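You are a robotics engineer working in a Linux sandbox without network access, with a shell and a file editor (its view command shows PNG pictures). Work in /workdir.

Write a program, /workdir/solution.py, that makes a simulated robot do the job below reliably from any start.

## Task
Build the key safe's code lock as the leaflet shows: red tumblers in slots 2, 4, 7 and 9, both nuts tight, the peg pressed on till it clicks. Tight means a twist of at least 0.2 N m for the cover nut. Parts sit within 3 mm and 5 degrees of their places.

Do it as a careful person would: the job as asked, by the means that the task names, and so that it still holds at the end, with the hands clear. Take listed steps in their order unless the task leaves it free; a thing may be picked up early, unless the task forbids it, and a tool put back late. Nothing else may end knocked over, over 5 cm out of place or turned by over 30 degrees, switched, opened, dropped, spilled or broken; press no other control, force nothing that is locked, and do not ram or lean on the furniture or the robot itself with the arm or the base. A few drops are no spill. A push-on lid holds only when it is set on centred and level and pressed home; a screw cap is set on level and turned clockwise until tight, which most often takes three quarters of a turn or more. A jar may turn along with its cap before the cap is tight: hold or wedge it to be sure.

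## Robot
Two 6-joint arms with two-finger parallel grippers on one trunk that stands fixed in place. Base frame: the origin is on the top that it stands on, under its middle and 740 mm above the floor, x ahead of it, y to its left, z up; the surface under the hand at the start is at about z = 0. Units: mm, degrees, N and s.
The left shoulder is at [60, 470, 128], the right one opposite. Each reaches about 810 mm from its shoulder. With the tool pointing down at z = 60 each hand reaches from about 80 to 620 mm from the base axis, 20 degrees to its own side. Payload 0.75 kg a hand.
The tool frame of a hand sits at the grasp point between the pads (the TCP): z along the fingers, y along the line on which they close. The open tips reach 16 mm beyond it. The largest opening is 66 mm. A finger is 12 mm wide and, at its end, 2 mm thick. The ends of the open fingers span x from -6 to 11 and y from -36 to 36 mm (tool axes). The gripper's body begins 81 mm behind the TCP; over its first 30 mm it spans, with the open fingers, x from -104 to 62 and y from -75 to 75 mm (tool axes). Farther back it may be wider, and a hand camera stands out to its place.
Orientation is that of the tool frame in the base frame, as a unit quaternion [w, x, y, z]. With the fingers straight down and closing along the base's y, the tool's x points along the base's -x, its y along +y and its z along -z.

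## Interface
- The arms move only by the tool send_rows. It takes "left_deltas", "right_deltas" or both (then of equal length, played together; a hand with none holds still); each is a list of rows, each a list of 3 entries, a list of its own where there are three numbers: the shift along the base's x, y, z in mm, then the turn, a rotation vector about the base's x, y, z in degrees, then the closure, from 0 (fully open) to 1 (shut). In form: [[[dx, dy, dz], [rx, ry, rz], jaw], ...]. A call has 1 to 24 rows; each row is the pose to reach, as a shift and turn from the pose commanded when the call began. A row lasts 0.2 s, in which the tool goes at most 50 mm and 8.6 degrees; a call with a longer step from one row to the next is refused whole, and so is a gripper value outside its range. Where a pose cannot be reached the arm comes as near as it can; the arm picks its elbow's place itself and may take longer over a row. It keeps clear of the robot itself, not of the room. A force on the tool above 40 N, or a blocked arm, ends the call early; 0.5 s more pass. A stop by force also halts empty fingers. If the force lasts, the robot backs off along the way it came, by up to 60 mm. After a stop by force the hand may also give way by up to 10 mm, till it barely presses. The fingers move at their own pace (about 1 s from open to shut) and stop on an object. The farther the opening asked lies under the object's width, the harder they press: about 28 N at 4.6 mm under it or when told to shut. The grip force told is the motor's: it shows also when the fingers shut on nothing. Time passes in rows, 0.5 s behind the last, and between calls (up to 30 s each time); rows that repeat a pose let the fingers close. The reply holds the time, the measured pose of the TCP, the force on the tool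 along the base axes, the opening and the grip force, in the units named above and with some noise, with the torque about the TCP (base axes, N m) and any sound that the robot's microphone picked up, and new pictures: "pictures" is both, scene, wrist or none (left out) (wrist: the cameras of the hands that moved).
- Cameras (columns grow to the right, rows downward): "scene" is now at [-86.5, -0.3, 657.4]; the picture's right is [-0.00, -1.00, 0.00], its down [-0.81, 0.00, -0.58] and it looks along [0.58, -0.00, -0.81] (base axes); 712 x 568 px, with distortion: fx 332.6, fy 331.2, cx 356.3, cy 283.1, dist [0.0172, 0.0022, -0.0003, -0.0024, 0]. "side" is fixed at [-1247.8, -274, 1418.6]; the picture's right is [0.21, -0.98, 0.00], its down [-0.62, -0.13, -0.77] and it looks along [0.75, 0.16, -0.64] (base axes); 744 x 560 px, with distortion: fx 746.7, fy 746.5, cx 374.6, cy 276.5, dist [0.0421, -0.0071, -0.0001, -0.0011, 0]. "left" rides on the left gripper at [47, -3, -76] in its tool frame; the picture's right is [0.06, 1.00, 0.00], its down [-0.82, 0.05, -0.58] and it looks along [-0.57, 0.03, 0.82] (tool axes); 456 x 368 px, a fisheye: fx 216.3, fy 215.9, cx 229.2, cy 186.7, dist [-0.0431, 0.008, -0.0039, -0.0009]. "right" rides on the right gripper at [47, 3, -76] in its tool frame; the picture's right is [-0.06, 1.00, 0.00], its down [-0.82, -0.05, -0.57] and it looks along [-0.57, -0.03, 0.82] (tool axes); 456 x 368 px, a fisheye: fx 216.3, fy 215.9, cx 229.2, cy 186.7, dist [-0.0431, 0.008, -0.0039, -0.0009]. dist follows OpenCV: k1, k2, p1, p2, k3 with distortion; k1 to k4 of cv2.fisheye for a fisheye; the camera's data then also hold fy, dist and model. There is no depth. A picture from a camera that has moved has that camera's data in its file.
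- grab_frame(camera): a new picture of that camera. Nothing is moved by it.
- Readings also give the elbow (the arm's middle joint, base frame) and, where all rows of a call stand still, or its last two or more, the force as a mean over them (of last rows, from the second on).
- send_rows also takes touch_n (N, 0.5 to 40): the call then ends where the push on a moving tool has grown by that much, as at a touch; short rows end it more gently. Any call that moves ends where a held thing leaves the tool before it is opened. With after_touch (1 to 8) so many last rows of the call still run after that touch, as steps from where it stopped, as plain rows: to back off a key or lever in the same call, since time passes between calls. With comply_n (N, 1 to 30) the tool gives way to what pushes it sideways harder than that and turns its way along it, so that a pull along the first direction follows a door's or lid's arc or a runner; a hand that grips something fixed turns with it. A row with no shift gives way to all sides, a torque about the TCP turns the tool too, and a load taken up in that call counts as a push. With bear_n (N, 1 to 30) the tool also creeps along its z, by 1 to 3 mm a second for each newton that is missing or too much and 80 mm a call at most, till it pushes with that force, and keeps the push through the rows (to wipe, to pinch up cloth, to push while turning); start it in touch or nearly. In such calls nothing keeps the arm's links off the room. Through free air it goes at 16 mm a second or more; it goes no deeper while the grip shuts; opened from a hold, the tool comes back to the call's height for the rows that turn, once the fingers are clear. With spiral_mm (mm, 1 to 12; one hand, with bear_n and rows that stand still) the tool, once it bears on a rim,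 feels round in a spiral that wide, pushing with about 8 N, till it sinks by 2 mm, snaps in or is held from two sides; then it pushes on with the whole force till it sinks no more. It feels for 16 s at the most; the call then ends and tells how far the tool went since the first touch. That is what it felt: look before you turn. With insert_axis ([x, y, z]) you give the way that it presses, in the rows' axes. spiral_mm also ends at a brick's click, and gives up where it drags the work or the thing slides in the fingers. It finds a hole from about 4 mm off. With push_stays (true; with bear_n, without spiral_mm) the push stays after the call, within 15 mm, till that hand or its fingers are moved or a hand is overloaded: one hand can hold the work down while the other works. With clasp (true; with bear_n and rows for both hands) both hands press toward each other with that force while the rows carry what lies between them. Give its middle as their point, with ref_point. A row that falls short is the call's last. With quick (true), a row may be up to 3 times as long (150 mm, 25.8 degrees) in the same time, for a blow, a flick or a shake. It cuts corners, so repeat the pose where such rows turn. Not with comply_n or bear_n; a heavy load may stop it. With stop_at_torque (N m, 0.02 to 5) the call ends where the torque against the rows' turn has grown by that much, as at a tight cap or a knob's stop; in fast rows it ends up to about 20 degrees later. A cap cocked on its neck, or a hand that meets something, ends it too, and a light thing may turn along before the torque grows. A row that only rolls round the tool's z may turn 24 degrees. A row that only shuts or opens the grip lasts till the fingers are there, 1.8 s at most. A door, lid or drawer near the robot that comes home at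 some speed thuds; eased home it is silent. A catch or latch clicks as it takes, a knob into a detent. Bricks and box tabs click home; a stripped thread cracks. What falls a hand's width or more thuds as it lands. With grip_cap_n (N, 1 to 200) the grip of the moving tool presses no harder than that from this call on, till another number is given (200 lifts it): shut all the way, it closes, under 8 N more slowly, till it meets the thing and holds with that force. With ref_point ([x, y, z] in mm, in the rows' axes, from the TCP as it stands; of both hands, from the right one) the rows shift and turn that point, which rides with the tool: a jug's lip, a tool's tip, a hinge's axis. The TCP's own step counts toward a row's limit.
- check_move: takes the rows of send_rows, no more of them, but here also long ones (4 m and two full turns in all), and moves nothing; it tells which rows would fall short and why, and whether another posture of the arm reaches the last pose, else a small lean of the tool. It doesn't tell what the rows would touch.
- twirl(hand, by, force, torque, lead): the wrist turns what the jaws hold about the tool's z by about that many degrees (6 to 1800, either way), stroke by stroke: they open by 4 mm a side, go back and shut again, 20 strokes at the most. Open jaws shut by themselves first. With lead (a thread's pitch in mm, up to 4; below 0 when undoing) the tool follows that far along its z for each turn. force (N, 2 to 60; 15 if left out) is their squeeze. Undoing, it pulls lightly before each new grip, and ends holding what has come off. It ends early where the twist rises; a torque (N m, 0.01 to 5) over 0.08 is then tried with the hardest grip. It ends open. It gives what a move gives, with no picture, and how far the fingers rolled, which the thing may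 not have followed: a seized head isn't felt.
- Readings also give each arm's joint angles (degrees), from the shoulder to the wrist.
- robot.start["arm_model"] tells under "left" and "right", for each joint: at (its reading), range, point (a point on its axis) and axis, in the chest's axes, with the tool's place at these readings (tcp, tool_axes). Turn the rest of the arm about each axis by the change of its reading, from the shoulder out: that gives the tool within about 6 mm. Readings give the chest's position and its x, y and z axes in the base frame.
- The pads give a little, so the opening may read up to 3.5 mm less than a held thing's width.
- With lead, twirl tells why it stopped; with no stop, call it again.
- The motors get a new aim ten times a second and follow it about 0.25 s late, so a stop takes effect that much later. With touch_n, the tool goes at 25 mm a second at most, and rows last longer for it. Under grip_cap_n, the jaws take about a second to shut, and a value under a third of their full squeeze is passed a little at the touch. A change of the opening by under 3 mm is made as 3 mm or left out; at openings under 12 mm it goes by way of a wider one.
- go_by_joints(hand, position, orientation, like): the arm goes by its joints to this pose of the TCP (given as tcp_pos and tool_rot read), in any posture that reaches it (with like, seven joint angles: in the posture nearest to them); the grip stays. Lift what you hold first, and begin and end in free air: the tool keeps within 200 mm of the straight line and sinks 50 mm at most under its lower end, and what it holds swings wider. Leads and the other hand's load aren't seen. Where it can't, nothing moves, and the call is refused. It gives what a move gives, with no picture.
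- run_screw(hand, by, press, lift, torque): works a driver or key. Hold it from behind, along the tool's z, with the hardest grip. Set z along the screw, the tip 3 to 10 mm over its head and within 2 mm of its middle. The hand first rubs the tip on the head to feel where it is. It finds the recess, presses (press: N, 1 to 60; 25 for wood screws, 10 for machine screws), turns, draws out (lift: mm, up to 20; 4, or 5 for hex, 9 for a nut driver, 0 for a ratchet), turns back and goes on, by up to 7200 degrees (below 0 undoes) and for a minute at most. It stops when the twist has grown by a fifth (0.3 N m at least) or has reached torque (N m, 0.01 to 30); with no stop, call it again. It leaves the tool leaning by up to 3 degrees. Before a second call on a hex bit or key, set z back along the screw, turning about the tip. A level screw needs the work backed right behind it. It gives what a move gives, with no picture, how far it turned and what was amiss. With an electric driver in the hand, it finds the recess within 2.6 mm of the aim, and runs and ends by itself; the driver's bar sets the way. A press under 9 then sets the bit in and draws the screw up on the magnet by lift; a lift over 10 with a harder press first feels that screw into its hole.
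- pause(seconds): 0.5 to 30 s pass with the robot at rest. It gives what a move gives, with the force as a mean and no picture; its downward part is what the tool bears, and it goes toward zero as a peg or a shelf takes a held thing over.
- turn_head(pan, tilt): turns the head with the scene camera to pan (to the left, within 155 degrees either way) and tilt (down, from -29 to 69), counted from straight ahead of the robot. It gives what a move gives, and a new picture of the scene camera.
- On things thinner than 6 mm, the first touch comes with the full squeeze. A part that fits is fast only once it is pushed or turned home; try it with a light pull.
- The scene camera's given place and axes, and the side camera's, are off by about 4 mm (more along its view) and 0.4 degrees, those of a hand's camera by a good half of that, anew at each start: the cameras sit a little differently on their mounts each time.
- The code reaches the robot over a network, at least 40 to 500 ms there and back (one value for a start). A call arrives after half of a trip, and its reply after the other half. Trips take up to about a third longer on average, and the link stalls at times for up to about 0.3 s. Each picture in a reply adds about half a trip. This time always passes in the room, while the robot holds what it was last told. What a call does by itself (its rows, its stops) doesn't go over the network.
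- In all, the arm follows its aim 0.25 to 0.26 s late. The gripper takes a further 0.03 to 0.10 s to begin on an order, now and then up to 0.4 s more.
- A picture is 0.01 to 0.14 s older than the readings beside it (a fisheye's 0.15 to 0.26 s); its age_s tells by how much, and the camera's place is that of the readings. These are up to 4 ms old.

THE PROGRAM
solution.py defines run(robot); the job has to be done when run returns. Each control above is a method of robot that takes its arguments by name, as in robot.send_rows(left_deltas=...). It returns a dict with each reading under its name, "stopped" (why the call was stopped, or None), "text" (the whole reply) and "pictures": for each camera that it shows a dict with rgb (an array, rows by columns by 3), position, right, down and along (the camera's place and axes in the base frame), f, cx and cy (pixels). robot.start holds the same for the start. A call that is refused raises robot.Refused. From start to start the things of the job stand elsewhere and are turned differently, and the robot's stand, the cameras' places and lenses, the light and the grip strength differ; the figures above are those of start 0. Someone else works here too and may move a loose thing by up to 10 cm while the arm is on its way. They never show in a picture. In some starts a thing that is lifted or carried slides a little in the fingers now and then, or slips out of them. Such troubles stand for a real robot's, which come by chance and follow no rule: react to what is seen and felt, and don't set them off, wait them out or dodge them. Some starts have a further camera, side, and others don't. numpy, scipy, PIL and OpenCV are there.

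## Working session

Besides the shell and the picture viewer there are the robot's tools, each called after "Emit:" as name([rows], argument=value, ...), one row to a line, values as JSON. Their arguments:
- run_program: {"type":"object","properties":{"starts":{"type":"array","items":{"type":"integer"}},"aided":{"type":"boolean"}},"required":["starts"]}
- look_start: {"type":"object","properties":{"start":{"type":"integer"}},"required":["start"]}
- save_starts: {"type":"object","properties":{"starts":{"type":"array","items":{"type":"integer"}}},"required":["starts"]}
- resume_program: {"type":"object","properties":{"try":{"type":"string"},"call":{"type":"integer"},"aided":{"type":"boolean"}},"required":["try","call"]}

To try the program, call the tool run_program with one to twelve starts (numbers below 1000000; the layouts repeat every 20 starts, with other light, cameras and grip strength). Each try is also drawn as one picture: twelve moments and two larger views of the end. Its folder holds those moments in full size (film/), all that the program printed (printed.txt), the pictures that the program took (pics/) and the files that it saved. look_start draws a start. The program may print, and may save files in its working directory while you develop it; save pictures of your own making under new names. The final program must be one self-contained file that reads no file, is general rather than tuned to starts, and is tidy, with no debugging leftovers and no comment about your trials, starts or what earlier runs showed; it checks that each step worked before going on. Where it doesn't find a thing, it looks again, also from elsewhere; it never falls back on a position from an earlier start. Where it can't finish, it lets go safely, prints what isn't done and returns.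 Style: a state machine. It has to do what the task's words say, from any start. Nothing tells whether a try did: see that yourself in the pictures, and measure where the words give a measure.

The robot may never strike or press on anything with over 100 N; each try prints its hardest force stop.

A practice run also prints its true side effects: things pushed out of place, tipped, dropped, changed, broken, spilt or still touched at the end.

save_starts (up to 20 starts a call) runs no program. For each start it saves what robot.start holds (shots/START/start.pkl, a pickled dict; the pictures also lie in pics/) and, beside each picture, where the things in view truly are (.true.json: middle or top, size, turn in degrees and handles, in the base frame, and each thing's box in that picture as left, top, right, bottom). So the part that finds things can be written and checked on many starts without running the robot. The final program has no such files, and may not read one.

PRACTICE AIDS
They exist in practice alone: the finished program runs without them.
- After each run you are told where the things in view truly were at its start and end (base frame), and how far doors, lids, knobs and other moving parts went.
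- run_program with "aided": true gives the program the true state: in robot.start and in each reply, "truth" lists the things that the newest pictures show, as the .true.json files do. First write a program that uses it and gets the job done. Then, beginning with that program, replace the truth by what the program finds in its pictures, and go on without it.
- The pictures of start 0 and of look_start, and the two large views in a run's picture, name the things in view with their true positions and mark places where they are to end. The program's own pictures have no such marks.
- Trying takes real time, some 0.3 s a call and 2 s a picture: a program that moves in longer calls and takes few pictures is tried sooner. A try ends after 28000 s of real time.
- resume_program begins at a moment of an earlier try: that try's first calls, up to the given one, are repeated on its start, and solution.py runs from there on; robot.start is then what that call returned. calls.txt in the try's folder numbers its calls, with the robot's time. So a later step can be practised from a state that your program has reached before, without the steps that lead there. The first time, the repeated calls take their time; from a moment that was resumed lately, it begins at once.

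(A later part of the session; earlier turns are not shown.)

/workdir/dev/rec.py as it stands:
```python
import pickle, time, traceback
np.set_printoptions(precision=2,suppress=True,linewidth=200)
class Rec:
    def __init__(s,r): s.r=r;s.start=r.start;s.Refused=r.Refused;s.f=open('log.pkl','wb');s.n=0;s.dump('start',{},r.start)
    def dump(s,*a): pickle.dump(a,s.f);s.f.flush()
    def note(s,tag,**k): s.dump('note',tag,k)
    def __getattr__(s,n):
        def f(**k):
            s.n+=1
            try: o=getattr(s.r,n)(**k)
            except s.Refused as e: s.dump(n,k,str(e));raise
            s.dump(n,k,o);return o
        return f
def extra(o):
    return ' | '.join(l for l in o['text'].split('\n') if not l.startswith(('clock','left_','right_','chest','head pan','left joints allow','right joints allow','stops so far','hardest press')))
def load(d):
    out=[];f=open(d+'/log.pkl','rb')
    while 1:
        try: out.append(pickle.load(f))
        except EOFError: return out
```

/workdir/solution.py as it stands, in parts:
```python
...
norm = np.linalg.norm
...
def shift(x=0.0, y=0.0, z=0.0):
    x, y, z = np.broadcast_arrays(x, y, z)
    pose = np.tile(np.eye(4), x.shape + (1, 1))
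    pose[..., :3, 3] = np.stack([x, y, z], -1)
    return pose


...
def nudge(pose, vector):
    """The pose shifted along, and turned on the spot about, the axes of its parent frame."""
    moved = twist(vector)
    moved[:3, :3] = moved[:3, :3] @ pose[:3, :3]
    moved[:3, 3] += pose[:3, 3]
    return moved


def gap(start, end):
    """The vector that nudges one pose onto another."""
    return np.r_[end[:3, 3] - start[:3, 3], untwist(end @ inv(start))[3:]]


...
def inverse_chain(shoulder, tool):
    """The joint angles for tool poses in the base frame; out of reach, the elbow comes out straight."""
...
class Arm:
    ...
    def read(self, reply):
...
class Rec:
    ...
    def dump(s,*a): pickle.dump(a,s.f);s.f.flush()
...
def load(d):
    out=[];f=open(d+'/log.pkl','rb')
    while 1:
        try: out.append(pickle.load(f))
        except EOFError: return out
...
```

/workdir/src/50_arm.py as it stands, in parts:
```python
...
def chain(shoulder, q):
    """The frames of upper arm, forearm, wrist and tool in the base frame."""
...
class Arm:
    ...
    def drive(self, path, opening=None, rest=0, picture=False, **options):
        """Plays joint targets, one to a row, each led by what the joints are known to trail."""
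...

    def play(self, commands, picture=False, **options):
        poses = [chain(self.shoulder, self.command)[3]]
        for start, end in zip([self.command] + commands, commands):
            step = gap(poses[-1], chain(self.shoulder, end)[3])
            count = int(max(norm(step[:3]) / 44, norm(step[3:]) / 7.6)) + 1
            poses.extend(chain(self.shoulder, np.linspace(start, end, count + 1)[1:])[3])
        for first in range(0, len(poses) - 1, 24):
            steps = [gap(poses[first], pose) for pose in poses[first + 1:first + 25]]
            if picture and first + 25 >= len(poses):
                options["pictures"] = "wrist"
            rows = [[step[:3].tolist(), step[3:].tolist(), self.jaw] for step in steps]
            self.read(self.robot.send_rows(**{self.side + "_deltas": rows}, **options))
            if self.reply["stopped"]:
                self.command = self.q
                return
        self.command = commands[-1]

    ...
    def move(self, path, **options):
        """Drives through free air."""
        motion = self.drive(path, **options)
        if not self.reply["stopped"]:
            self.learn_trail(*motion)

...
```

Emit:
run_program(starts=[0,1,2,3])

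```text
start 0: the program crashed; ended at 46 s after 17 calls; force stops 0; side effects: none; picture: runs/011_start0/film.png
truly, at the start (base frame, mm): lock slide middle [416.0, -181.0, 24.0], turned -24.0 degrees; return spring middle [397.0, 124.0, 25.0], turned 28.0 degrees; plain tumbler middle [329.0, 371.0, 4.0], turned 177.0 degrees; code tumbler middle [342.0, 250.0, 26.0], turned 65.0 degrees; plain tumbler middle [163.0, 331.0, 26.0], turned -99.0 degrees; code tumbler middle [245.0, 275.0, 26.0], turned -170.0 degrees; plain tumbler middle [259.0, 185.0, 26.0], turned -20.0 degrees; plain tumbler middle [206.0, 121.0, 26.0], turned -105.0 degrees; code tumbler middle [274.0, 224.0, 26.0], turned 156.0 degrees; plain tumbler middle [111.0, 283.0, 7.0], turned 96.0 degrees; code tumbler middle [238.0, 141.0, 26.0], turned -153.0 degrees; plain tumbler middle [289.0, 342.0, 26.0], turned 131.0 degrees; lock cover middle [225.0, -235.0, 33.0], turned -90.0 degrees; cover nut middle [401.0, 56.0, 19.0], turned -105.0 degrees; cover nut middle [418.0, -287.0, 19.0], turned 5.0 degrees; key peg middle [324.0, -144.0, 21.0], turned -3.0 degrees
truly, at the end (base frame, mm): lock slide middle [416.0, -181.0, 24.0], turned -24.0 degrees; return spring middle [397.0, 124.0, 25.0], turned 28.0 degrees; plain tumbler middle [329.0, 371.0, 4.0], turned 177.0 degrees; code tumbler middle [342.0, 250.0, 26.0], turned 65.0 degrees; plain tumbler middle [163.0, 331.0, 26.0], turned -99.0 degrees; code tumbler middle [245.0, 275.0, 26.0], turned -170.0 degrees; plain tumbler middle [259.0, 185.0, 26.0], turned -20.0 degrees; plain tumbler middle [206.0, 121.0, 26.0], turned -105.0 degrees; code tumbler middle [274.0, 224.0, 26.0], turned 156.0 degrees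; plain tumbler middle [111.0, 283.0, 7.0], turned 96.0 degrees; code tumbler middle [238.0, 141.0, 26.0], turned -153.0 degrees; plain tumbler middle [289.0, 342.0, 26.0], turned 131.0 degrees; lock cover middle [225.0, -235.0, 33.0], turned -90.0 degrees; cover nut middle [401.0, 56.0, 19.0], turned -105.0 degrees; cover nut middle [418.0, -287.0, 19.0], turned 5.0 degrees; key peg middle [324.0, -144.0, 21.0], turned -3.0 degrees
[-254.78   -3.12    0.      0.      0.      0.19]
Traceback (most recent call last):
  File "solution.py", line 544, in run
    if (q>JOINT_LIMITS[0]).all() and (q<JOINT_LIMITS[1]).all(): go(T,'big')
                                                                ~~^^^^^^^^^
  File "solution.py", line 537, in go
    a.move(a.line(T) if line else a.joints(T),picture=True,opening=op,rest=0 if op is None else 4)
    ~~~~~~^^^^^^^^^^^^^^^^^^^^^^^^^^^^^^^^^^^^^^^^^^^^^^^^^^^^^^^^^^^^^^^^^^^^^^^^^^^^^^^^^^^^^^^^
  File "solution.py", line 496, in move
    motion = self.drive(path, **options)
  File "solution.py", line 464, in drive
    self.play(list(commands) + [commands[-1]] * (rest + picture), picture, **options)
    ~~~~~~~~~^^^^^^^^^^^^^^^^^^^^^^^^^^^^^^^^^^^^^^^^^^^^^^^^^^^^^^^^^^^^^^^^^^^^^^^^
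  File "solution.py", line 478, in play
    self.read(self.robot.send_rows(**{self.side + "_deltas": rows}, **options))
              ~~~~~~~~~~~~~~~~~~~~^^^^^^^^^^^^^^^^^^^^^^^^^^^^^^^^^^^^^^^^^^^^
  File "solution.py", line 517, in f
    try: o=getattr(s.r,n)(**k)
           ~~~~~~~~~~~~~~^^^^^
Refused: row 1 steps farther than a row can; nothing moved

start 1: the program crashed; ended at 40 s after 17 calls; force stops 0; side effects: none; picture: runs/011_start1/film.png
truly, at the start (base frame, mm): lock slide middle [382.0, 150.0, 24.0], turned 126.0 degrees; return spring middle [340.0, -45.0, 25.0], turned 21.0 degrees; plain tumbler middle [288.0, 382.0, 4.0], turned -82.0 degrees; code tumbler middle [423.0, 257.0, 26.0], turned 51.0 degrees; plain tumbler middle [199.0, 375.0, 4.0], turned -9.0 degrees; code tumbler middle [111.0, 170.0, 14.0], turned -52.0 degrees; plain tumbler middle [270.0, 272.0, 26.0], turned 91.0 degrees; plain tumbler middle [153.0, 255.0, 26.0], turned -63.0 degrees; code tumbler middle [348.0, 341.0, 26.0], turned -142.0 degrees; plain tumbler middle [146.0, 85.0, 26.0], turned -72.0 degrees; code tumbler middle [124.0, 1.0, 7.0], turned 80.0 degrees; plain tumbler middle [264.0, 303.0, 26.0], turned -88.0 degrees; lock cover middle [225.0, -235.0, 33.0], turned -90.0 degrees; cover nut middle [351.0, 72.0, 19.0], turned 105.0 degrees; cover nut middle [314.0, -276.0, 19.0], turned -16.0 degrees; key peg middle [362.0, -267.0, 21.0], turned 1.0 degrees
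truly, at the end (base frame, mm): lock slide middle [382.0, 150.0, 24.0], turned 126.0 degrees; return spring middle [340.0, -45.0, 25.0], turned 21.0 degrees; plain tumbler middle [288.0, 382.0, 4.0], turned -82.0 degrees; code tumbler middle [423.0, 257.0, 26.0], turned 51.0 degrees; plain tumbler middle [199.0, 375.0, 4.0], turned -9.0 degrees; code tumbler middle [111.0, 170.0, 14.0], turned -52.0 degrees; plain tumbler middle [270.0, 272.0, 26.0], turned 91.0 degrees; plain tumbler middle [153.0, 255.0, 26.0], turned -63.0 degrees; code tumbler middle [348.0, 341.0, 26.0], turned -142.0 degrees; plain tumbler middle [146.0, 85.0, 26.0], turned -72.0 degrees; code tumbler middle [124.0, 1.0, 7.0], turned 80.0 degrees; plain tumbler middle [264.0, 303.0, 26.0], turned -88.0 degrees; lock cover middle [225.0, -235.0, 33.0], turned -90.0 degrees; cover nut middle [351.0, 72.0, 19.0], turned 105.0 degrees; cover nut middle [314.0, -276.0, 19.0], turned -16.0 degrees; key peg middle [362.0, -267.0, 21.0], turned 1.0 degrees
[-259.97   -3.68    0.      0.      0.     -0.23]
Traceback (most recent call last):
  File "solution.py", line 544, in run
    if (q>JOINT_LIMITS[0]).all() and (q<JOINT_LIMITS[1]).all(): go(T,'big')
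                                                                ~~^^^^^^^^^
  File "solution.py", line 537, in go
    a.move(a.line(T) if line else a.joints(T),picture=True,opening=op,rest=0 if op is None else 4)
    ~~~~~~^^^^^^^^^^^^^^^^^^^^^^^^^^^^^^^^^^^^^^^^^^^^^^^^^^^^^^^^^^^^^^^^^^^^^^^^^^^^^^^^^^^^^^^^
  File "solution.py", line 496, in move
    motion = self.drive(path, **options)
  File "solution.py", line 464, in drive
    self.play(list(commands) + [commands[-1]] * (rest + picture), picture, **options)
    ~~~~~~~~~^^^^^^^^^^^^^^^^^^^^^^^^^^^^^^^^^^^^^^^^^^^^^^^^^^^^^^^^^^^^^^^^^^^^^^^^
  File "solution.py", line 478, in play
    self.read(self.robot.send_rows(**{self.side + "_deltas": rows}, **options))
              ~~~~~~~~~~~~~~~~~~~~^^^^^^^^^^^^^^^^^^^^^^^^^^^^^^^^^^^^^^^^^^^^
  File "solution.py", line 517, in f
    try: o=getattr(s.r,n)(**k)
           ~~~~~~~~~~~~~~^^^^^
Refused: row 1 steps farther than a row can; nothing moved

start 2: the program crashed; ended at 0 s after 1 calls; force stops 0; side effects: none; picture: runs/011_start2/film.png
truly, at the start (base frame, mm): lock slide middle [441.0, -54.0, 24.0], turned 72.0 degrees; return spring middle [373.0, 162.0, 25.0], turned -113.0 degrees; plain tumbler middle [259.0, 267.0, 26.0], turned -180.0 degrees; code tumbler middle [397.0, 239.0, 26.0], turned -178.0 degrees; plain tumbler middle [191.0, 344.0, 26.0], turned 134.0 degrees; code tumbler middle [142.0, 125.0, 26.0], turned 51.0 degrees; plain tumbler middle [324.0, 152.0, 26.0], turned -85.0 degrees; plain tumbler middle [173.0, 13.0, 26.0], turned -75.0 degrees; code tumbler middle [360.0, 227.0, 26.0], turned 21.0 degrees; plain tumbler middle [202.0, 119.0, 26.0], turned -4.0 degrees; code tumbler middle [162.0, 272.0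, 26.0], turned -51.0 degrees; plain tumbler middle [348.0, 273.0, 26.0], turned 68.0 degrees; lock cover middle [225.0, -235.0, 33.0], turned -90.0 degrees; cover nut middle [336.0, 39.0, 19.0], turned 106.0 degrees; cover nut middle [390.0, -272.0, 19.0], turned -97.0 degrees; key peg middle [303.0, -125.0, 21.0], turned 2.0 degrees
truly, at the end (base frame, mm): lock slide middle [441.0, -54.0, 24.0], turned 72.0 degrees; return spring middle [373.0, 162.0, 25.0], turned -113.0 degrees; plain tumbler middle [259.0, 267.0, 26.0], turned -180.0 degrees; code tumbler middle [397.0, 239.0, 26.0], turned -178.0 degrees; plain tumbler middle [191.0, 344.0, 26.0], turned 134.0 degrees; code tumbler middle [142.0, 125.0, 26.0], turned 51.0 degrees; plain tumbler middle [324.0, 152.0, 26.0], turned -85.0 degrees; plain tumbler middle [173.0, 13.0, 26.0], turned -75.0 degrees; code tumbler middle [360.0, 227.0, 26.0], turned 21.0 degrees; plain tumbler middle [202.0, 119.0, 26.0], turned -4.0 degrees; code tumbler middle [162.0, 272.0, 26.0], turned -51.0 degrees; plain tumbler middle [348.0, 273.0, 26.0], turned 68.0 degrees; lock cover middle [225.0, -235.0, 33.0], turned -90.0 degrees; cover nut middle [336.0, 39.0, 19.0], turned 106.0 degrees; cover nut middle [390.0, -272.0, 19.0], turned -97.0 degrees; key peg middle [303.0, -125.0, 21.0], turned 2.0 degrees
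[-255.15   -1.32    0.      0.      0.     -0.29]
Traceback (most recent call last):
  File "solution.py", line 534, in run
    a.park=np.array([-8*a.sign,-8,10,0,88,-8*a.sign]);a.move(a.park)
                                                      ~~~~~~^^^^^^^^
  File "solution.py", line 496, in move
    motion = self.drive(path, **options)
  File "solution.py", line 464, in drive
    self.play(list(commands) + [commands[-1]] * (rest + picture), picture, **options)
    ~~~~~~~~~^^^^^^^^^^^^^^^^^^^^^^^^^^^^^^^^^^^^^^^^^^^^^^^^^^^^^^^^^^^^^^^^^^^^^^^^
  File "solution.py", line 478, in play
    self.read(self.robot.send_rows(**{self.side + "_deltas": rows}, **options))
              ~~~~~~~~~~~~~~~~~~~~^^^^^^^^^^^^^^^^^^^^^^^^^^^^^^^^^^^^^^^^^^^^
  File "solution.py", line 517, in f
    try: o=getattr(s.r,n)(**k)
           ~~~~~~~~~~~~~~^^^^^
Refused: row 1 steps farther than a row can; nothing moved

start 3: the program crashed; ended at 2 s after 2 calls; force stops 0; side effects: none; picture: runs/011_start3/film.png
truly, at the start (base frame, mm): lock slide middle [427.0, -22.0, 24.0], turned 51.0 degrees; return spring middle [393.0, -197.0, 25.0], turned -128.0 degrees; plain tumbler middle [341.0, 297.0, 26.0], turned 152.0 degrees; code tumbler middle [403.0, 380.0, 4.0], turned 7.0 degrees; plain tumbler middle [145.0, -62.0, 26.0], turned -93.0 degrees; code tumbler middle [169.0, 179.0, 26.0], turned 41.0 degrees; plain tumbler middle [323.0, 358.0, 14.0], turned 13.0 degrees; plain tumbler middle [122.0, 218.0, 4.0], turned -103.0 degrees; code tumbler middle [250.0, 216.0, 26.0], turned 58.0 degrees; plain tumbler middle [115.0, 14.0, 14.0], turned 159.0 degrees; code tumbler middle [154.0, 258.0, 26.0], turned 19.0 degrees; plain tumbler middle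 [252.0, 183.0, 26.0], turned -159.0 degrees; lock cover middle [225.0, -235.0, 33.0], turned -90.0 degrees; cover nut middle [410.0, -125.0, 19.0], turned -117.0 degrees; cover nut middle [381.0, -304.0, 19.0], turned 13.0 degrees; key peg middle [329.0, -360.0, 13.0], turned -103.0 degrees
truly, at the end (base frame, mm): lock slide middle [427.0, -22.0, 24.0], turned 51.0 degrees; return spring middle [393.0, -197.0, 25.0], turned -128.0 degrees; plain tumbler middle [341.0, 297.0, 26.0], turned 152.0 degrees; code tumbler middle [403.0, 380.0, 4.0], turned 7.0 degrees; plain tumbler middle [145.0, -62.0, 26.0], turned -93.0 degrees; code tumbler middle [169.0, 179.0, 26.0], turned 41.0 degrees; plain tumbler middle [323.0, 358.0, 14.0], turned 13.0 degrees; plain tumbler middle [122.0, 218.0, 4.0], turned -103.0 degrees; code tumbler middle [250.0, 216.0, 26.0], turned 58.0 degrees; plain tumbler middle [115.0, 14.0, 14.0], turned 159.0 degrees; code tumbler middle [154.0, 258.0, 26.0], turned 19.0 degrees; plain tumbler middle [252.0, 183.0, 26.0], turned -159.0 degrees; lock cover middle [225.0, -235.0, 33.0], turned -90.0 degrees; cover nut middle [410.0, -125.0, 19.0], turned -117.0 degrees; cover nut middle [381.0, -304.0, 19.0], turned 13.0 degrees; key peg middle [329.0, -360.0, 13.0], turned -103.0 degrees
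[-251.83   -0.88    0.      0.      0.     -0.02]
Traceback (most recent call last):
  File "solution.py", line 534, in run
    a.park=np.array([-8*a.sign,-8,10,0,88,-8*a.sign]);a.move(a.park)
                                                      ~~~~~~^^^^^^^^
  File "solution.py", line 496, in move
    motion = self.drive(path, **options)
  File "solution.py", line 464, in drive
    self.play(list(commands) + [commands[-1]] * (rest + picture), picture, **options)
    ~~~~~~~~~^^^^^^^^^^^^^^^^^^^^^^^^^^^^^^^^^^^^^^^^^^^^^^^^^^^^^^^^^^^^^^^^^^^^^^^^
  File "solution.py", line 478, in play
    self.read(self.robot.send_rows(**{self.side + "_deltas": rows}, **options))
              ~~~~~~~~~~~~~~~~~~~~^^^^^^^^^^^^^^^^^^^^^^^^^^^^^^^^^^^^^^^^^^^^
  File "solution.py", line 517, in f
    try: o=getattr(s.r,n)(**k)
           ~~~~~~~~~~~~~~^^^^^
Refused: row 1 steps farther than a row can; nothing moved
```

```bash
cd /workdir && cat > tmp/an.py <<'E'
exec(open('solution.py').read())
for s in (0,):
    for k,tag,d in load(f'runs/011_start{s}'):
        if k=='note': print(d['h'][0],tag,d['e0'],d['e1']-d['e0'],tuple(map(int,d['quality'])))
E
python tmp/an.py
```

```text
l op [-4.07  0.36 -4.79  0.22  0.06 -0.37] [ 1.09 -1.5  -0.73 -0.05  0.19 -0.15] (134, 136)
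l op [-2.35  0.16 -2.6   0.58  0.47 -0.11] [ 0.04 -0.38  0.15  0.01  0.01  0.05] (150, 152)
l op [-3.1  -1.74 -0.8  -0.16  0.56  0.2 ] [-0.21 -0.12  0.11  0.01 -0.02  0.03] (165, 168)
l op [ 0.48  1.17 -2.56  0.07 -0.44 -0.33] [-0.49 -0.26  0.05 -0.08  0.04 -0.01] (153, 155)
l op [ 0.83  0.89 -2.9   0.56 -0.02 -0.09] [-0.4  -0.01  0.38 -0.03 -0.03  0.13] (167, 168)
l big [0.18 2.43 1.68 0.25 1.5  0.31] [-1.05 -1.62  0.35 -0.11  0.24  0.33] (230, 234)
l big [-1.48 -2.34 -1.04 -0.5   0.67 -0.27] [-0.    0.3  -0.05  0.19  0.   -0.24] (182, 185)
l big [ 1.76  1.31  0.98 -0.42 -1.39 -0.14] [-0.37 -0.06  0.84 -0.09 -0.06 -0.24] (234, 235)
l big [-0.47 -1.38  4.3  -0.59  0.33 -0.4 ] [-0.17 -1.57  1.46 -0.42  0.02  0.01] (208, 210)
l big [ 2.9   0.37 -1.43  0.4  -1.33 -0.14] [ 0.7   1.13  0.74  0.07 -0.27 -0.04] (251, 256)
l big [-2.34 -0.92 -0.27  0.32  1.98  0.08] [-2.38 -1.6   0.53 -0.21  0.57 -0.11] (183, 187)
l big [ 4.62  0.33 -0.35  0.39 -1.39  0.26] [ 0.26  1.14 -0.24  0.14 -0.   -0.16] (239, 242)
l big [-0.19 -2.97 -0.36 -0.7  -0.81 -0.34] [-0.32  0.2   0.18 -0.04  0.05  0.08] (260, 262)
l big [-1.25 -1.61 -1.75 -0.09  0.23  0.4 ] [ 0.59  0.25 -0.93  0.05 -0.01  0.09] (241, 247)
```

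```bash
cd /workdir && python - <<'E'
s=open('src/50_arm.py').read()
s=s.replace('''            step = gap(poses[-1], chain(self.shoulder, end)[3])
            count = int(max(norm(step[:3]) / 44, norm(step[3:]) / 7.6)) + 1
            poses.extend(chain(self.shoulder, np.linspace(start, end, count + 1)[1:])[3])
''','''            poses.extend(chain(self.shoulder, np.linspace(start, end, int(self.rows_for(start, end)) + 2)[1:])[3])
''')
s=s.replace('''    def play(self''','''    def rows_for(self, start, end):
        """How many rows the even way between two sets of joint angles takes."""
        poses = chain(self.shoulder, np.linspace(start, end, 13))[3]
        steps = np.array([gap(a, b) for a, b in zip(poses, poses[1:])])
        return 12 * max(norm(steps[:, :3], axis=1).max() / 46, norm(steps[:, 3:], axis=1).max() / 8)

    def play(self''')
s=s.replace('''        motion = self.drive(path, **options)
''','''        path = np.vstack([self.q, path])
        rows = self.rows_for(*path[-2:])
        easing = [path[-1] + (path[-2] - path[-1]) * left / rows for left in (0.5, 0.1) if rows > 2 * left]
        motion = self.drive([*path[1:-1], *easing, path[-1]], **options)
''').replace('"""Drives through free air."""','"""Drives through free air and eases into the goal."""')
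open('src/50_arm.py','w').write(s)
E
cat src/{10,20,30,50}*.py dev/rec.py dev/e1.py > solution.py
```

```text
(no output)
```

Emit:
run_program(starts=[0,2,3])

```text
start 0: the program ran to its end; ended at 205 s after 88 calls; force stops 0; side effects: none; picture: runs/012_start0/film.png
truly, at the start (base frame, mm): lock slide middle [416.0, -181.0, 24.0], turned -24.0 degrees; return spring middle [397.0, 124.0, 25.0], turned 28.0 degrees; plain tumbler middle [329.0, 371.0, 4.0], turned 177.0 degrees; code tumbler middle [342.0, 250.0, 26.0], turned 65.0 degrees; plain tumbler middle [163.0, 331.0, 26.0], turned -99.0 degrees; code tumbler middle [245.0, 275.0, 26.0], turned -170.0 degrees; plain tumbler middle [259.0, 185.0, 26.0], turned -20.0 degrees; plain tumbler middle [206.0, 121.0, 26.0], turned -105.0 degrees; code tumbler middle [274.0, 224.0, 26.0], turned 156.0 degrees; plain tumbler middle [111.0, 283.0, 7.0], turned 96.0 degrees; code tumbler middle [238.0, 141.0, 26.0], turned -153.0 degrees; plain tumbler middle [289.0, 342.0, 26.0], turned 131.0 degrees; lock cover middle [225.0, -235.0, 33.0], turned -90.0 degrees; cover nut middle [401.0, 56.0, 19.0], turned -105.0 degrees; cover nut middle [418.0, -287.0, 19.0], turned 5.0 degrees; key peg middle [324.0, -144.0, 21.0], turned -3.0 degrees
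truly, at the end (base frame, mm): lock slide middle [416.0, -181.0, 24.0], turned -24.0 degrees; return spring middle [397.0, 124.0, 25.0], turned 28.0 degrees; plain tumbler middle [329.0, 371.0, 4.0], turned 177.0 degrees; code tumbler middle [342.0, 250.0, 26.0], turned 65.0 degrees; plain tumbler middle [163.0, 331.0, 26.0], turned -99.0 degrees; code tumbler middle [245.0, 275.0, 26.0], turned -170.0 degrees; plain tumbler middle [259.0, 185.0, 26.0], turned -20.0 degrees; plain tumbler middle [206.0, 121.0, 26.0], turned -105.0 degrees; code tumbler middle [274.0, 224.0, 26.0], turned 156.0 degrees; plain tumbler middle [111.0, 283.0, 7.0], turned 96.0 degrees; code tumbler middle [238.0, 141.0, 26.0], turned -153.0 degrees; plain tumbler middle [289.0, 342.0, 26.0], turned 131.0 degrees; lock cover middle [225.0, -235.0, 33.0], turned -90.0 degrees; cover nut middle [401.0, 56.0, 19.0], turned -105.0 degrees; cover nut middle [418.0, -287.0, 19.0], turned 5.0 degrees; key peg middle [324.0, -144.0, 21.0], turned -3.0 degrees
[-254.78   -3.12    0.      0.      0.      0.19]

start 2: the program ran to its end; ended at 166 s after 88 calls; force stops 0; side effects: none; picture: runs/012_start2/film.png
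truly, at the start (base frame, mm): lock slide middle [441.0, -54.0, 24.0], turned 72.0 degrees; return spring middle [373.0, 162.0, 25.0], turned -113.0 degrees; plain tumbler middle [259.0, 267.0, 26.0], turned -180.0 degrees; code tumbler middle [397.0, 239.0, 26.0], turned -178.0 degrees; plain tumbler middle [191.0, 344.0, 26.0], turned 134.0 degrees; code tumbler middle [142.0, 125.0, 26.0], turned 51.0 degrees; plain tumbler middle [324.0, 152.0, 26.0], turned -85.0 degrees; plain tumbler middle [173.0, 13.0, 26.0], turned -75.0 degrees; code tumbler middle [360.0, 227.0, 26.0], turned 21.0 degrees; plain tumbler middle [202.0, 119.0, 26.0], turned -4.0 degrees; code tumbler middle [162.0, 272.0, 26.0], turned -51.0 degrees; plain tumbler middle [348.0, 273.0, 26.0], turned 68.0 degrees; lock cover middle [225.0, -235.0, 33.0], turned -90.0 degrees; cover nut middle [336.0, 39.0, 19.0], turned 106.0 degrees; cover nut middle [390.0, -272.0, 19.0], turned -97.0 degrees; key peg middle [303.0, -125.0, 21.0], turned 2.0 degrees
truly, at the end (base frame, mm): lock slide middle [441.0, -54.0, 24.0], turned 72.0 degrees; return spring middle [373.0, 162.0, 25.0], turned -113.0 degrees; plain tumbler middle [259.0, 267.0, 26.0], turned -180.0 degrees; code tumbler middle [397.0, 239.0, 26.0], turned -178.0 degrees; plain tumbler middle [191.0, 344.0, 26.0], turned 134.0 degrees; code tumbler middle [142.0, 125.0, 26.0], turned 51.0 degrees; plain tumbler middle [324.0, 152.0, 26.0], turned -85.0 degrees; plain tumbler middle [173.0, 13.0, 26.0], turned -75.0 degrees; code tumbler middle [360.0, 227.0, 26.0], turned 21.0 degrees; plain tumbler middle [202.0, 119.0, 26.0], turned -4.0 degrees; code tumbler middle [162.0, 272.0, 26.0], turned -51.0 degrees; plain tumbler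 middle [348.0, 273.0, 26.0], turned 68.0 degrees; lock cover middle [225.0, -235.0, 33.0], turned -90.0 degrees; cover nut middle [336.0, 39.0, 19.0], turned 106.0 degrees; cover nut middle [390.0, -272.0, 19.0], turned -97.0 degrees; key peg middle [303.0, -125.0, 21.0], turned 2.0 degrees
[-255.15   -1.32    0.      0.      0.     -0.29]

start 3: the program ran to its end; ended at 156 s after 88 calls; force stops 0; side effects: none; picture: runs/012_start3/film.png
truly, at the start (base frame, mm): lock slide middle [427.0, -22.0, 24.0], turned 51.0 degrees; return spring middle [393.0, -197.0, 25.0], turned -128.0 degrees; plain tumbler middle [341.0, 297.0, 26.0], turned 152.0 degrees; code tumbler middle [403.0, 380.0, 4.0], turned 7.0 degrees; plain tumbler middle [145.0, -62.0, 26.0], turned -93.0 degrees; code tumbler middle [169.0, 179.0, 26.0], turned 41.0 degrees; plain tumbler middle [323.0, 358.0, 14.0], turned 13.0 degrees; plain tumbler middle [122.0, 218.0, 4.0], turned -103.0 degrees; code tumbler middle [250.0, 216.0, 26.0], turned 58.0 degrees; plain tumbler middle [115.0, 14.0, 14.0], turned 159.0 degrees; code tumbler middle [154.0, 258.0, 26.0], turned 19.0 degrees; plain tumbler middle [252.0, 183.0, 26.0], turned -159.0 degrees; lock cover middle [225.0, -235.0, 33.0], turned -90.0 degrees; cover nut middle [410.0, -125.0, 19.0], turned -117.0 degrees; cover nut middle [381.0, -304.0, 19.0], turned 13.0 degrees; key peg middle [329.0, -360.0, 13.0], turned -103.0 degrees
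truly, at the end (base frame, mm): lock slide middle [427.0, -22.0, 24.0], turned 51.0 degrees; return spring middle [393.0, -197.0, 25.0], turned -128.0 degrees; plain tumbler middle [341.0, 297.0, 26.0], turned 152.0 degrees; code tumbler middle [403.0, 380.0, 4.0], turned 7.0 degrees; plain tumbler middle [145.0, -62.0, 26.0], turned -93.0 degrees; code tumbler middle [169.0, 179.0, 26.0], turned 41.0 degrees; plain tumbler middle [323.0, 358.0, 14.0], turned 13.0 degrees; plain tumbler middle [122.0, 218.0, 4.0], turned -103.0 degrees; code tumbler middle [250.0, 216.0, 26.0], turned 58.0 degrees; plain tumbler middle [115.0, 14.0, 14.0], turned 159.0 degrees; code tumbler middle [154.0, 258.0, 26.0], turned 19.0 degrees; plain tumbler middle [252.0, 183.0, 26.0], turned -159.0 degrees; lock cover middle [225.0, -235.0, 33.0], turned -90.0 degrees; cover nut middle [410.0, -125.0, 19.0], turned -117.0 degrees; cover nut middle [381.0, -304.0, 19.0], turned 13.0 degrees; key peg middle [329.0, -360.0, 13.0], turned -103.0 degrees
[-251.83   -0.88    0.      0.      0.     -0.02]
```

```bash
cd /workdir && sed -i 's/011_/012_/' tmp/an.py && python tmp/an.py | head -44
```

```text
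l op [-3.75 -0.25 -4.26  0.22  0.29 -0.03] [ 1.2  -1.09 -0.62 -0.06  0.13 -0.07] (133, 135)
l op [-1.64  0.74 -2.42  0.68  0.42 -0.05] [-0.08 -0.55  0.2  -0.02 -0.02 -0.02] (148, 151)
l op [-1.08  0.28 -1.65  0.01  0.14 -0.13] [-0.36 -0.33  0.15  0.01  0.03 -0.02] (160, 162)
l op [-0.01  0.08 -2.11  0.26 -0.12 -0.26] [-0.34 -0.04  0.04 -0.01  0.05  0.05] (158, 160)
l op [ 1.38 -1.49 -2.71 -0.22 -0.03  0.07] [-0.47 -0.16  0.31 -0.01  0.01  0.05] (164, 164)
l big [1.29 2.65 0.52 0.69 1.41 0.45] [-1.29 -1.5   0.49 -0.13  0.12  0.05] (232, 233)
l big [-4.75 -0.53 -0.36  0.27  1.32 -0.18] [-0.5  -0.18 -0.35  0.08  0.15 -0.04] (185, 187)
l big [-1.5   1.69 -1.2   0.03 -0.7  -0.15] [ 0.36  0.19  0.7  -0.13 -0.13 -0.05] (226, 227)
l big [-2.88 -0.65  3.1  -0.74  1.02 -0.19] [-0.3  -1.66  0.76 -0.29  0.07 -0.  ] (207, 208)
l big [ 0.63 -0.04  0.08  0.66 -1.67 -0.37] [ 0.91  0.63  1.09 -0.07 -0.27  0.01] (256, 260)
l big [-3.05 -1.6  -1.49 -0.24  2.4   0.35] [-2.24 -1.66  0.56 -0.2   0.42 -0.17] (183, 187)
l big [ 3.51 -0.61 -0.49 -0.09 -1.39  0.34] [ 0.34  0.97 -0.25  0.1   0.01 -0.19] (244, 247)
l big [-0.36 -2.2  -0.79 -0.07 -0.23 -0.01] [-0.42  0.56  0.34  0.13  0.03 -0.31] (260, 261)
l big [ 1.61 -0.18 -1.02  0.52 -0.93  0.91] [ 0.15 -0.04 -1.04  0.02  0.09  0.11] (243, 246)
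l big [-0.56  1.16  0.6  -0.03  0.77 -0.81] [-2.25 -1.89  0.97 -0.24  0.24 -0.14] (201, 203)
l big [ 6.31  0.56 -1.53 -0.45 -1.07  0.99] [ 0.7   0.32  0.1   0.   -0.1   0.08] (197, 199)
l big [ 4.78  2.53 -3.25  0.14 -1.79  0.75] [-0.32 -0.31  0.29 -0.02 -0.12 -0.11] (147, 148)
l small [-0.23 -0.11  0.41  0.23 -0.39  0.23] [-0.08  0.14 -0.39  0.04 -0.03  0.06] (165, 168)
l small [-0.51 -1.43  1.2   0.04 -0.4   0.05] [ 0.27 -0.16  0.25 -0.06 -0.07  0.01] (165, 168)
l small [-0.71 -0.69 -2.83  0.32 -0.25 -0.14] [-0.03  0.01  0.01 -0.01 -0.01 -0.01] (162, 167)
l small [ 0.32  1.79 -1.64  0.42 -0.14 -0.16] [-0.27  0.09 -0.14  0.04  0.02 -0.02] (160, 164)
l small [-0.45 -1.8   1.59 -0.45 -0.32 -0.06] [ 0.07  0.02 -0.03  0.   -0.01 -0.04] (162, 166)
l small [-1.    0.06 -0.24  0.23 -0.33 -0.22] [-0.15 -0.08  0.04 -0.02  0.04  0.04] (161, 166)
l small [-1.61 -1.13 -3.11  0.21  0.05 -0.05] [ 0.31  0.   -0.01 -0.02 -0.04 -0.02] (161, 164)
l small [-3.07 -0.92 -2.32  0.31  0.13 -0.08] [ 0.05  0.09 -0.04  0.02 -0.01 -0.03] (162, 164)
l small [-1.98 -0.18 -1.34  0.33  0.13 -0.12] [ 0.01  0.01 -0.01  0.01 -0.    0.  ] (166, 169)
l small [-1.79 -0.84 -2.32 -0.23  0.14 -0.09] [ 0.97  0.1   0.03 -0.01 -0.17 -0.01] (161, 163)
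l small [-2.45 -0.47  0.15 -0.24  0.57 -0.13] [-0.82 -0.29 -0.11 -0.03  0.12  0.07] (165, 168)
l small [-4.59 -1.91  0.46 -0.38  0.7  -0.06] [-0.21  0.01  0.02  0.02  0.02  0.01] (164, 167)
l small [-3.27 -1.86 -1.59 -0.37  0.61 -0.13] [ 0.33 -0.08  0.14 -0.02 -0.08 -0.07] (162, 165)
l small [-2.54 -1.64  1.6  -0.16  0.31 -0.33] [-0.55  0.52 -0.67  0.17  0.14  0.02] (163, 165)
l small [-1.76  0.2   0.69 -0.11  0.11 -0.3 ] [ 0.26 -0.43  0.54 -0.13 -0.09 -0.03] (164, 166)
l small [-2.23 -1.28  0.1  -0.13  0.14 -0.32] [ 0.06 -0.11  0.09 -0.03 -0.01  0.  ] (161, 165)
l down [-2.72 -0.98 -0.27 -0.16  0.12 -0.27] [-0.02 -0.07  0.05 -0.   -0.02 -0.04] (155, 156)
l up [-3.14 -0.76 -0.74  0.07  0.24 -0.37] [-0.12  0.24 -0.28  0.07  0.04  0.02] (165, 167)
l down [-2.68 -1.18 -0.19 -0.32  0.17 -0.28] [-0.05  0.   -0.03  0.03 -0.04 -0.03] (155, 157)
l up [-3.02 -1.21 -0.12 -0.07  0.26 -0.36] [ 0.14 -0.13  0.17 -0.05 -0.02  0.03] (164, 168)
l down [-2.01 -0.4  -0.46 -0.12 -0.   -0.39] [-0.09  0.02  0.05  0.02 -0.    0.01] (152, 153)
l up [-2.19 -0.9  -0.22  0.13  0.14 -0.43] [ 0.14  0.02 -0.16 -0.   -0.    0.04] (164, 166)
l down [-1.78 -0.83 -0.18 -0.45 -0.1  -0.32] [-0.15  0.05  0.02  0.04 -0.02 -0.04] (153, 154)
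l up [-2.13 -1.01  0.16  0.28  0.14 -0.44] [ 0.21 -0.   -0.03 -0.03 -0.    0.06] (166, 168)
l big [-2.08 -0.86  0.82  0.01 -0.   -0.5 ] [ 0.49  0.39  0.19  0.04 -0.03  0.05] (206, 208)
r op [-4.13  1.07 -4.11  0.03  0.21 -0.09] [-0.64 -0.07 -0.58 -0.04  0.15 -0.03] (67, 71)
r op [-1.7  -1.27 -2.06 -0.34  0.47 -0.08] [-0.08  0.25  0.04  0.   -0.02  0.04] (86, 88)
```

```bash
cd /workdir && cat > dev/an2.py <<'E'
exec(open('runs/012_start0/solution.py').read())
from scipy.optimize import least_squares
def tl(o,h):
    q=o[h+'_tool_rot'];T=shift(*o[h+'_tcp_pos']);T[:3,:3]=Rotation.from_quat([*q[1:],q[0]]).as_matrix();return T
D={}
for s in (0,2,3):
    L=load(f'runs/012_start{s}')
    for h in('left','right'):
        sh=np.array([60,470*(1 if h=='left' else -1),128.]);T=tl(L[0][2],h);q=inverse_chain(sh,T);rows=[]
        for k,a,o in L[1:]:
            if k=='send_rows' and h+'_deltas' in a:
                r=a[h+'_deltas'][-1];T=nudge(T,np.r_[r[0],r[1]]);q1=inverse_chain(sh,tl(o,h));cur=dict(c=inverse_chain(sh,T),dq=q1-q,F=o[h+'_contact_force'],M=o[h+'_moment'],sh=sh);q=q1
            if k=='note' and o['h']==h: rows.append({**o,**cur,'tag':a})
        D[s,h]=rows
pickle.dump(D,open('tmp/D.pkl','wb'))
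def tau(r):
    T=chain(r['sh'],r['q'])[3];J=np.array([gap(T,chain(r['sh'],r['q']+d*.01)[3]) for d in np.eye(6)])*100
    return J[:,:3]@r['F']*57.3/1000+J[:,3:]@r['M']
for r in D[0,'left'][3:37]: print(r['tag'][0],np.round(r['dq'],1),r['c']-r['q'],np.round(tau(r),1))
print(r['trail'].T)
E
python dev/an2.py
```

```text
o [ -3.9   7.8 -11.3   0.4   3.6  -3.9] [-0.12  0.67 -1.26 -0.17  0.42 -0.46] [0.5 0.7 3.1 0.2 1.9 0.1]
o [ -3.1   8.9 -14.   -0.3   4.7  -3.3] [-0.25  0.4  -1.13 -0.06  0.84 -0.42] [ 0.4 -0.5 -0.5  0.2 -0.1  0.1]
b [-8.1 -5.6  8.7  1.7  5.9 78.6] [-0.93 -1.25  0.7   1.23 -0.88 -0.43] [ 0.6 -0.3 -2.9  0.3 -2.1 -0.1]
b [  4.3   9.6 -12.   -2.8   7.2 -20.5] [-0.16  0.27 -0.61  0.77 -0.27 -0.66] [-0.4  0.6  3.1 -0.1  2.2  0.1]
b [ -4.4 -13.2  19.1   7.7 -22.8 -61.5] [-0.07 -0.59 -0.42 -0.28  0.24 -0.09] [-0.7  0.  -2.9  0.  -2.1  0.1]
b [  5.1 -24.3  33.9   2.4 -30.4  40.2] [-0.45 -0.14  0.08  1.73 -0.21 -1.54] [-0.6  0.2 -2.4 -0.1 -1.5 -0.1]
b [ -9.9  17.2 -24.2   8.3  29.4 -63. ] [ 0.1   0.72 -1.2  -0.64  0.17 -0.13] [ 0.4  0.4  2.5 -0.2  1.6  0.1]
b [ 20.3  -7.5  15.8 -44.8 -29.8 134.2] [-0.35 -0.85  0.48  1.43 -1.53 -1.03] [-0.1  0.2 -2.1 -0.3 -1.2 -0. ]
b [  -6.2    3.7  -10.5   17.2   31.8 -123.2] [ 0.04  0.64 -0.97 -0.64  0.34  0.09] [0.3 1.  1.9 0.4 0.7 0.1]
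b [ -8.5   6.2  -8.9  15.8   0.4 -14.5] [-0.06  0.47 -0.74 -0.56 -0.05  0.01] [0.6 0.3 2.1 0.1 1.4 0.1]
b [ 10.7  11.2 -16.9 -11.2  19.7  62.3] [ 0.07  0.48 -0.82  0.22  0.1   0.42] [-0.3  0.7  3.  -0.   1.9 -0.1]
b [ -0.2 -27.4  47.9 -29.4 -61.9  82.4] [-0.7  -0.71  0.55  1.98 -1.97 -1.88] [-0.   0.5 -1.7 -0.3 -0.9 -0.1]
b [  -8.7   33.5  -57.9   36.1   51.3 -121.8] [-0.16  0.62 -1.27 -0.35  0.5  -0.13] [0.7 1.2 3.5 0.2 2.4 0.1]
b [-0.5  1.2  6.1  0.9 -7.  -0.5] [-0.09  0.95 -1.15 -0.53  0.76  0.42] [ 0.5 -1.3 -1.1  0.2 -0.2 -0. ]
s [-0.   0.4 -1.7 -1.4  1.9  0.7] [ 0.12  0.74 -1.55 -0.27  0.66  0.39] [ 0.2  0.8  3.3  0.   2.3 -0.1]
s [-0.   0.1 -0.5 -0.1  0.2  0.2] [ 0.19  0.55 -1.23 -0.37  0.22  0.46] [-0.1  1.6  3.7 -0.1  2.3 -0.1]
s [-0.   0.1  1.1 -0.1 -0.7  0.2] [ 0.16 -0.76 -0.4  -0.46  0.16  0.35] [-0.1 -0.7 -3.2 -0.  -2.3 -0.1]
s [ 0.  -0.1 -0.  -0.1  0.2  0.1] [-0.09 -0.51 -1.83 -0.49  0.76  0.31] [ 0.4  1.8  1.   0.1 -0.  -0.1]
s [-0.   0.  -0.6 -0.2 -0.4 -0.1] [ 0.09  0.86 -1.49 -0.36  0.83  0.4 ] [-0.3 -0.6  0.3 -0.1  0.7 -0. ]
s [-0.   0.1 -0.2  0.3  0.6  0. ] [ 0.18  0.72 -1.61 -0.68  0.77  0.33] [ 0.2  1.2  2.9 -0.   1.9 -0. ]
s [-0.   0.   0.5 -0.3 -0.4 -0.1] [ 0.15 -0.96 -0.38 -0.38  0.19  0.41] [-0.4  0.1 -3.1 -0.1 -2.6 -0. ]
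s [ 0.  -0.1 -0.  -0.1  0.3  0. ] [ 0.28 -0.84 -1.37 -0.38  0.71  0.55] [ 0.   1.1 -0.3  0.1 -0.8 -0. ]
s [ 0.  -0.1 -0.3 -0.   0.4  0. ] [ 0.14 -0.86 -1.45 -0.57  0.54  0.37] [ 0.2  2.1  1.2  0.1 -0.1  0. ]
s [-0.  -0.4  1.  -0.2 -1.2  0. ] [ 0.05 -0.71 -0.88 -0.37  0.69  0.34] [ 0.4  0.6 -1.4  0.2 -1.5  0. ]
s [-0.1  0.  -0.7 -0.5  0.9  0.1] [-0.09  0.76 -1.74 -0.52  0.85  0.26] [-0.4  0.6  2.3 -0.1  1.7  0.1]
s [ 0.   0.5 -0.5 -0.  -0.1  0. ] [ 0.17  0.74 -1.68 -0.09  0.62  0.26] [-0.1  0.5  3.1 -0.1  2.4 -0.1]
s [-0.  -0.5  1.3  0.1 -0.9  0.1] [ 0.06 -0.79 -0.72 -0.18  0.57  0.27] [ 0.1 -0.4 -3.5  0.1 -2.6 -0.1]
s [-0.  -0.2 -0.5  0.3  0.8  0. ] [ 0.12 -0.74 -1.29 -0.31  0.55  0.16] [-0.   1.4 -0.8 -0.  -1.3  0. ]
s [ 0.   0.3 -0.5  0.3 -0.1 -0. ] [ 0.03  0.92 -1.9  -0.41  0.74  0.14] [ 0.2  1.   3.1 -0.   2.2  0. ]
s [-0.   0.1  0.3 -0.1 -0.2 -0. ] [ 0.14  0.69 -0.57 -0.35  0.31  0.22] [ 0.3 -1.1 -0.9  0.1 -0.3 -0. ]
d [-0.   0.4  1.1  0.  -1.5 -0.1] [ 0.18  0.82 -0.83 -0.32  0.51  0.31] [-0.1 -1.  -0.7 -0.1 -0.1 -0. ]
u [-0.  -0.3 -1.3 -0.   1.9  0. ] [ 0.2  -0.72 -1.75 -0.3   0.79  0.2 ] [ 0.1  2.5  1.3  0.1 -0.1 -0. ]
d [ 0.1  0.3  1.3 -0.1 -2.1  0. ] [ 0.14  0.89 -0.97 -0.21  0.71  0.21] [ 0.5 -1.4 -1.1  0.2 -0.2 -0. ]
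u [-0.  -0.3 -1.4 -0.   2.   0. ] [ 0.33 -0.68 -1.72 -0.16  0.85  0.18] [ 0.2  2.4  1.3  0.  -0.2 -0.1]
[[ 0.02  0.05 -1.22 -0.25  0.64  0.27]
 [ 0.04  0.72  0.5  -0.18  0.23 -0.08]]
```

```bash
cd /workdir && grep -h -B1 go_by runs/*/calls.txt | head -8; cat > dev/an3.py <<'E'
exec(open('runs/012_start0/solution.py').read())
from scipy.optimize import least_squares
D=pickle.load(open('tmp/D.pkl','rb'))
for key,rows in D.items():
    sh=rows[0]['sh'];Q=np.array([r['q'] for r in rows]);up,fo,wr,to=chain(sh,Q)
    load=np.zeros(Q.shape);load[:,1]=-up[:,2,0];load[:,2]=fo[:,2,2];m=np.cross(to[:,:3,2],[0,0,-1]);load[:,3]=(m*fo[:,:3,0]).sum(1);load[:,4]=(m*wr[:,:3,1]).sum(1);load[:,5]=to[:,2,1]
    def lag(b):
        out=[];x=Q[0]-np.sign(rows[0]['dq'])*b
        for q in Q: x=np.clip(x,q-b,q+b);out.append(x-q)
        return np.array(out)
    def res(x,mask):
        x=x*mask;T=nudge(rows[0]['base'],x[18:24])@chain(sh,Q+x[:6]+x[6:12]*load+lag(np.abs(x[12:18]))+x[30:36]*np.tanh(load/.05))[3]@nudge(rows[0]['mount'],x[24:30])
        return np.array([gap(t@shift(0,0,105),r['cam']@shift(0,0,105)) for t,r in zip(T,rows)])
    sig=np.r_[[3]*6,[.01,1,1,2,2,1],[.3]*6,5,5,1,.1,.1,.4,[.5]*3,[.2]*3,.01,.01,.01,.3,.3,.3]
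    for name,mask in(('sag',np.r_[[1]*12,[0]*6,[1]*12,[0]*6]),('lag',np.r_[[1]*30,[0]*6]),('all',np.ones(36))):
        x0=np.zeros(36);x0[12:18]=.1
        r=least_squares(lambda x:np.r_[(res(x,mask)*[1,1,1,3,3,3]).ravel()/.3,x/sig],x0,loss='soft_l1',max_nfev=15)
        e=res(r.x,mask);print(key,name,e[:16].std(0),e[-25:].std(0))
    print('   off',r.x[:6],'sag',r.x[6:12],'lag',np.abs(r.x[12:18]),'\n   base',r.x[18:24],'mount',r.x[24:30],'flop',r.x[33:])
E
python dev/an3.py
```

```text
86 92.6 s send_rows
87 93.4 s go_by_joints
88 94.2 s go_by_joints
89 95.1 s go_by_joints
90 95.9 s go_by_joints
91 96.7 s go_by_joints
92 97.5 s go_by_joints
93 98.4 s go_by_joints
(0, 'left') sag [0.2  0.23 0.15 0.07 0.07 0.11] [0.26 0.13 0.16 0.04 0.04 0.03]
(0, 'left') lag [0.4  0.21 0.26 0.08 0.09 0.15] [0.25 0.14 0.14 0.04 0.04 0.03]
(0, 'left') all [0.59 0.23 0.31 0.06 0.1  0.12] [0.25 0.13 0.15 0.04 0.04 0.04]
   off [ 0.85 -0.63 -0.1  -1.54  1.36 -0.86] sag [ 0.    0.25  0.21 -0.24 -0.07 -0.02] lag [0.02 0.   0.01 0.   0.01 0.  ] 
   base [ 0.31  1.3   0.38 -0.36  0.44 -0.27] mount [-0.59  0.36 -0.07  0.18 -0.22 -0.68] flop [ 0.05 -0.   -0.22]
(0, 'right') sag [0.18 0.28 0.35 0.09 0.1  0.11] [0.18 0.2  0.43 0.06 0.05 0.05]
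(0, 'right') lag [0.18 0.27 0.37 0.09 0.1  0.1 ] [0.15 0.19 0.39 0.05 0.04 0.04]
(0, 'right') all [0.18 0.27 0.37 0.1  0.1  0.1 ] [0.15 0.19 0.39 0.05 0.04 0.04]
   off [-0.05  0.06  0.49  0.67 -0.78  2.64] sag [ 0.   -0.09 -0.34 -0.04 -0.02 -0.04] lag [0.02 0.   0.02 0.02 0.   0.04] 
   base [-0.46  2.07  0.65  0.18  0.06 -0.28] mount [-0.61 -0.05 -0.05 -0.06 -0.25 -0.16] flop [-0.04 -0.04 -0.11]
(2, 'left') sag [0.29 0.2  0.19 0.07 0.08 0.13] [0.2  0.28 0.32 0.07 0.04 0.03]
(2, 'left') lag [0.29 0.21 0.22 0.07 0.07 0.12] [0.18 0.24 0.31 0.06 0.04 0.03]
(2, 'left') all [0.43 0.26 0.29 0.08 0.09 0.12] [0.18 0.23 0.3  0.06 0.04 0.04]
   off [ 1.03  0.03 -0.   -2.72  0.2   0.05] sag [ 0.    0.19  0.22 -0.2   0.18 -0.03] lag [0.01 0.   0.03 0.02 0.01 0.04] 
   base [ 0.27  1.61  0.15 -0.27 -0.05  0.25] mount [-0.71  0.55  0.11  0.11 -0.13 -0.09] flop [ 0.01 -0.01 -0.04]
(2, 'right') sag [0.29 0.34 0.2  0.09 0.07 0.12] [0.24 0.28 0.42 0.08 0.04 0.02]
(2, 'right') lag [0.28 0.24 0.2  0.08 0.07 0.11] [0.18 0.24 0.26 0.06 0.03 0.02]
(2, 'right') all [0.28 0.23 0.19 0.08 0.07 0.1 ] [0.18 0.24 0.26 0.06 0.03 0.02]
   off [-1.32  0.31  0.12  1.22  2.21 -2.19] sag [-0.    0.03 -0.2  -0.01 -0.17 -0.01] lag [0.01 0.03 0.04 0.02 0.02 0.02] 
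   base [ 0.49  0.65 -0.13  0.06 -0.14  1.03] mount [-1.09  0.19  0.18 -0.06 -0.19  0.04] flop [0.02 0.03 0.09]
(3, 'left') sag [0.16 0.16 0.17 0.06 0.07 0.06] [0.21 0.26 0.37 0.08 0.04 0.04]
(3, 'left') lag [0.13 0.14 0.17 0.06 0.07 0.05] [0.21 0.25 0.3  0.07 0.04 0.04]
(3, 'left') all [0.15 0.16 0.17 0.07 0.07 0.04] [0.21 0.25 0.3  0.07 0.04 0.04]
   off [-1.15  0.17  0.07  3.11  0.45  1.74] sag [-0.    0.01 -0.26 -0.12  0.18  0.01] lag [0.02 0.02 0.02 0.01 0.   0.03] 
   base [-0.49 -1.67 -0.26  0.01  0.06  0.35] mount [-0.81  0.13  0.34  0.07 -0.1  -0.03] flop [0.01 0.02 0.1 ]
(3, 'right') sag [0.21 0.2  0.12 0.08 0.06 0.06] [0.1  0.13 0.22 0.04 0.02 0.03]
(3, 'right') lag [0.18 0.12 0.12 0.06 0.05 0.05] [0.1  0.13 0.2  0.03 0.03 0.03]
(3, 'right') all [0.24 0.39 0.4  0.09 0.07 0.11] [0.11 0.16 0.2  0.04 0.02 0.03]
   off [ 0.26  0.19  0.17 -1.74  1.17 -0.58] sag [ 0.   -0.11  0.17 -0.22 -0.12 -0.01] lag [0.01 0.   0.01 0.   0.   0.  ] 
   base [ 0.04  0.02  0.05 -0.16 -0.1   0.54] mount [-0.38  0.    0.   -0.01 -0.28 -0.52] flop [ 0.01 -0.   -0.2 ]
```

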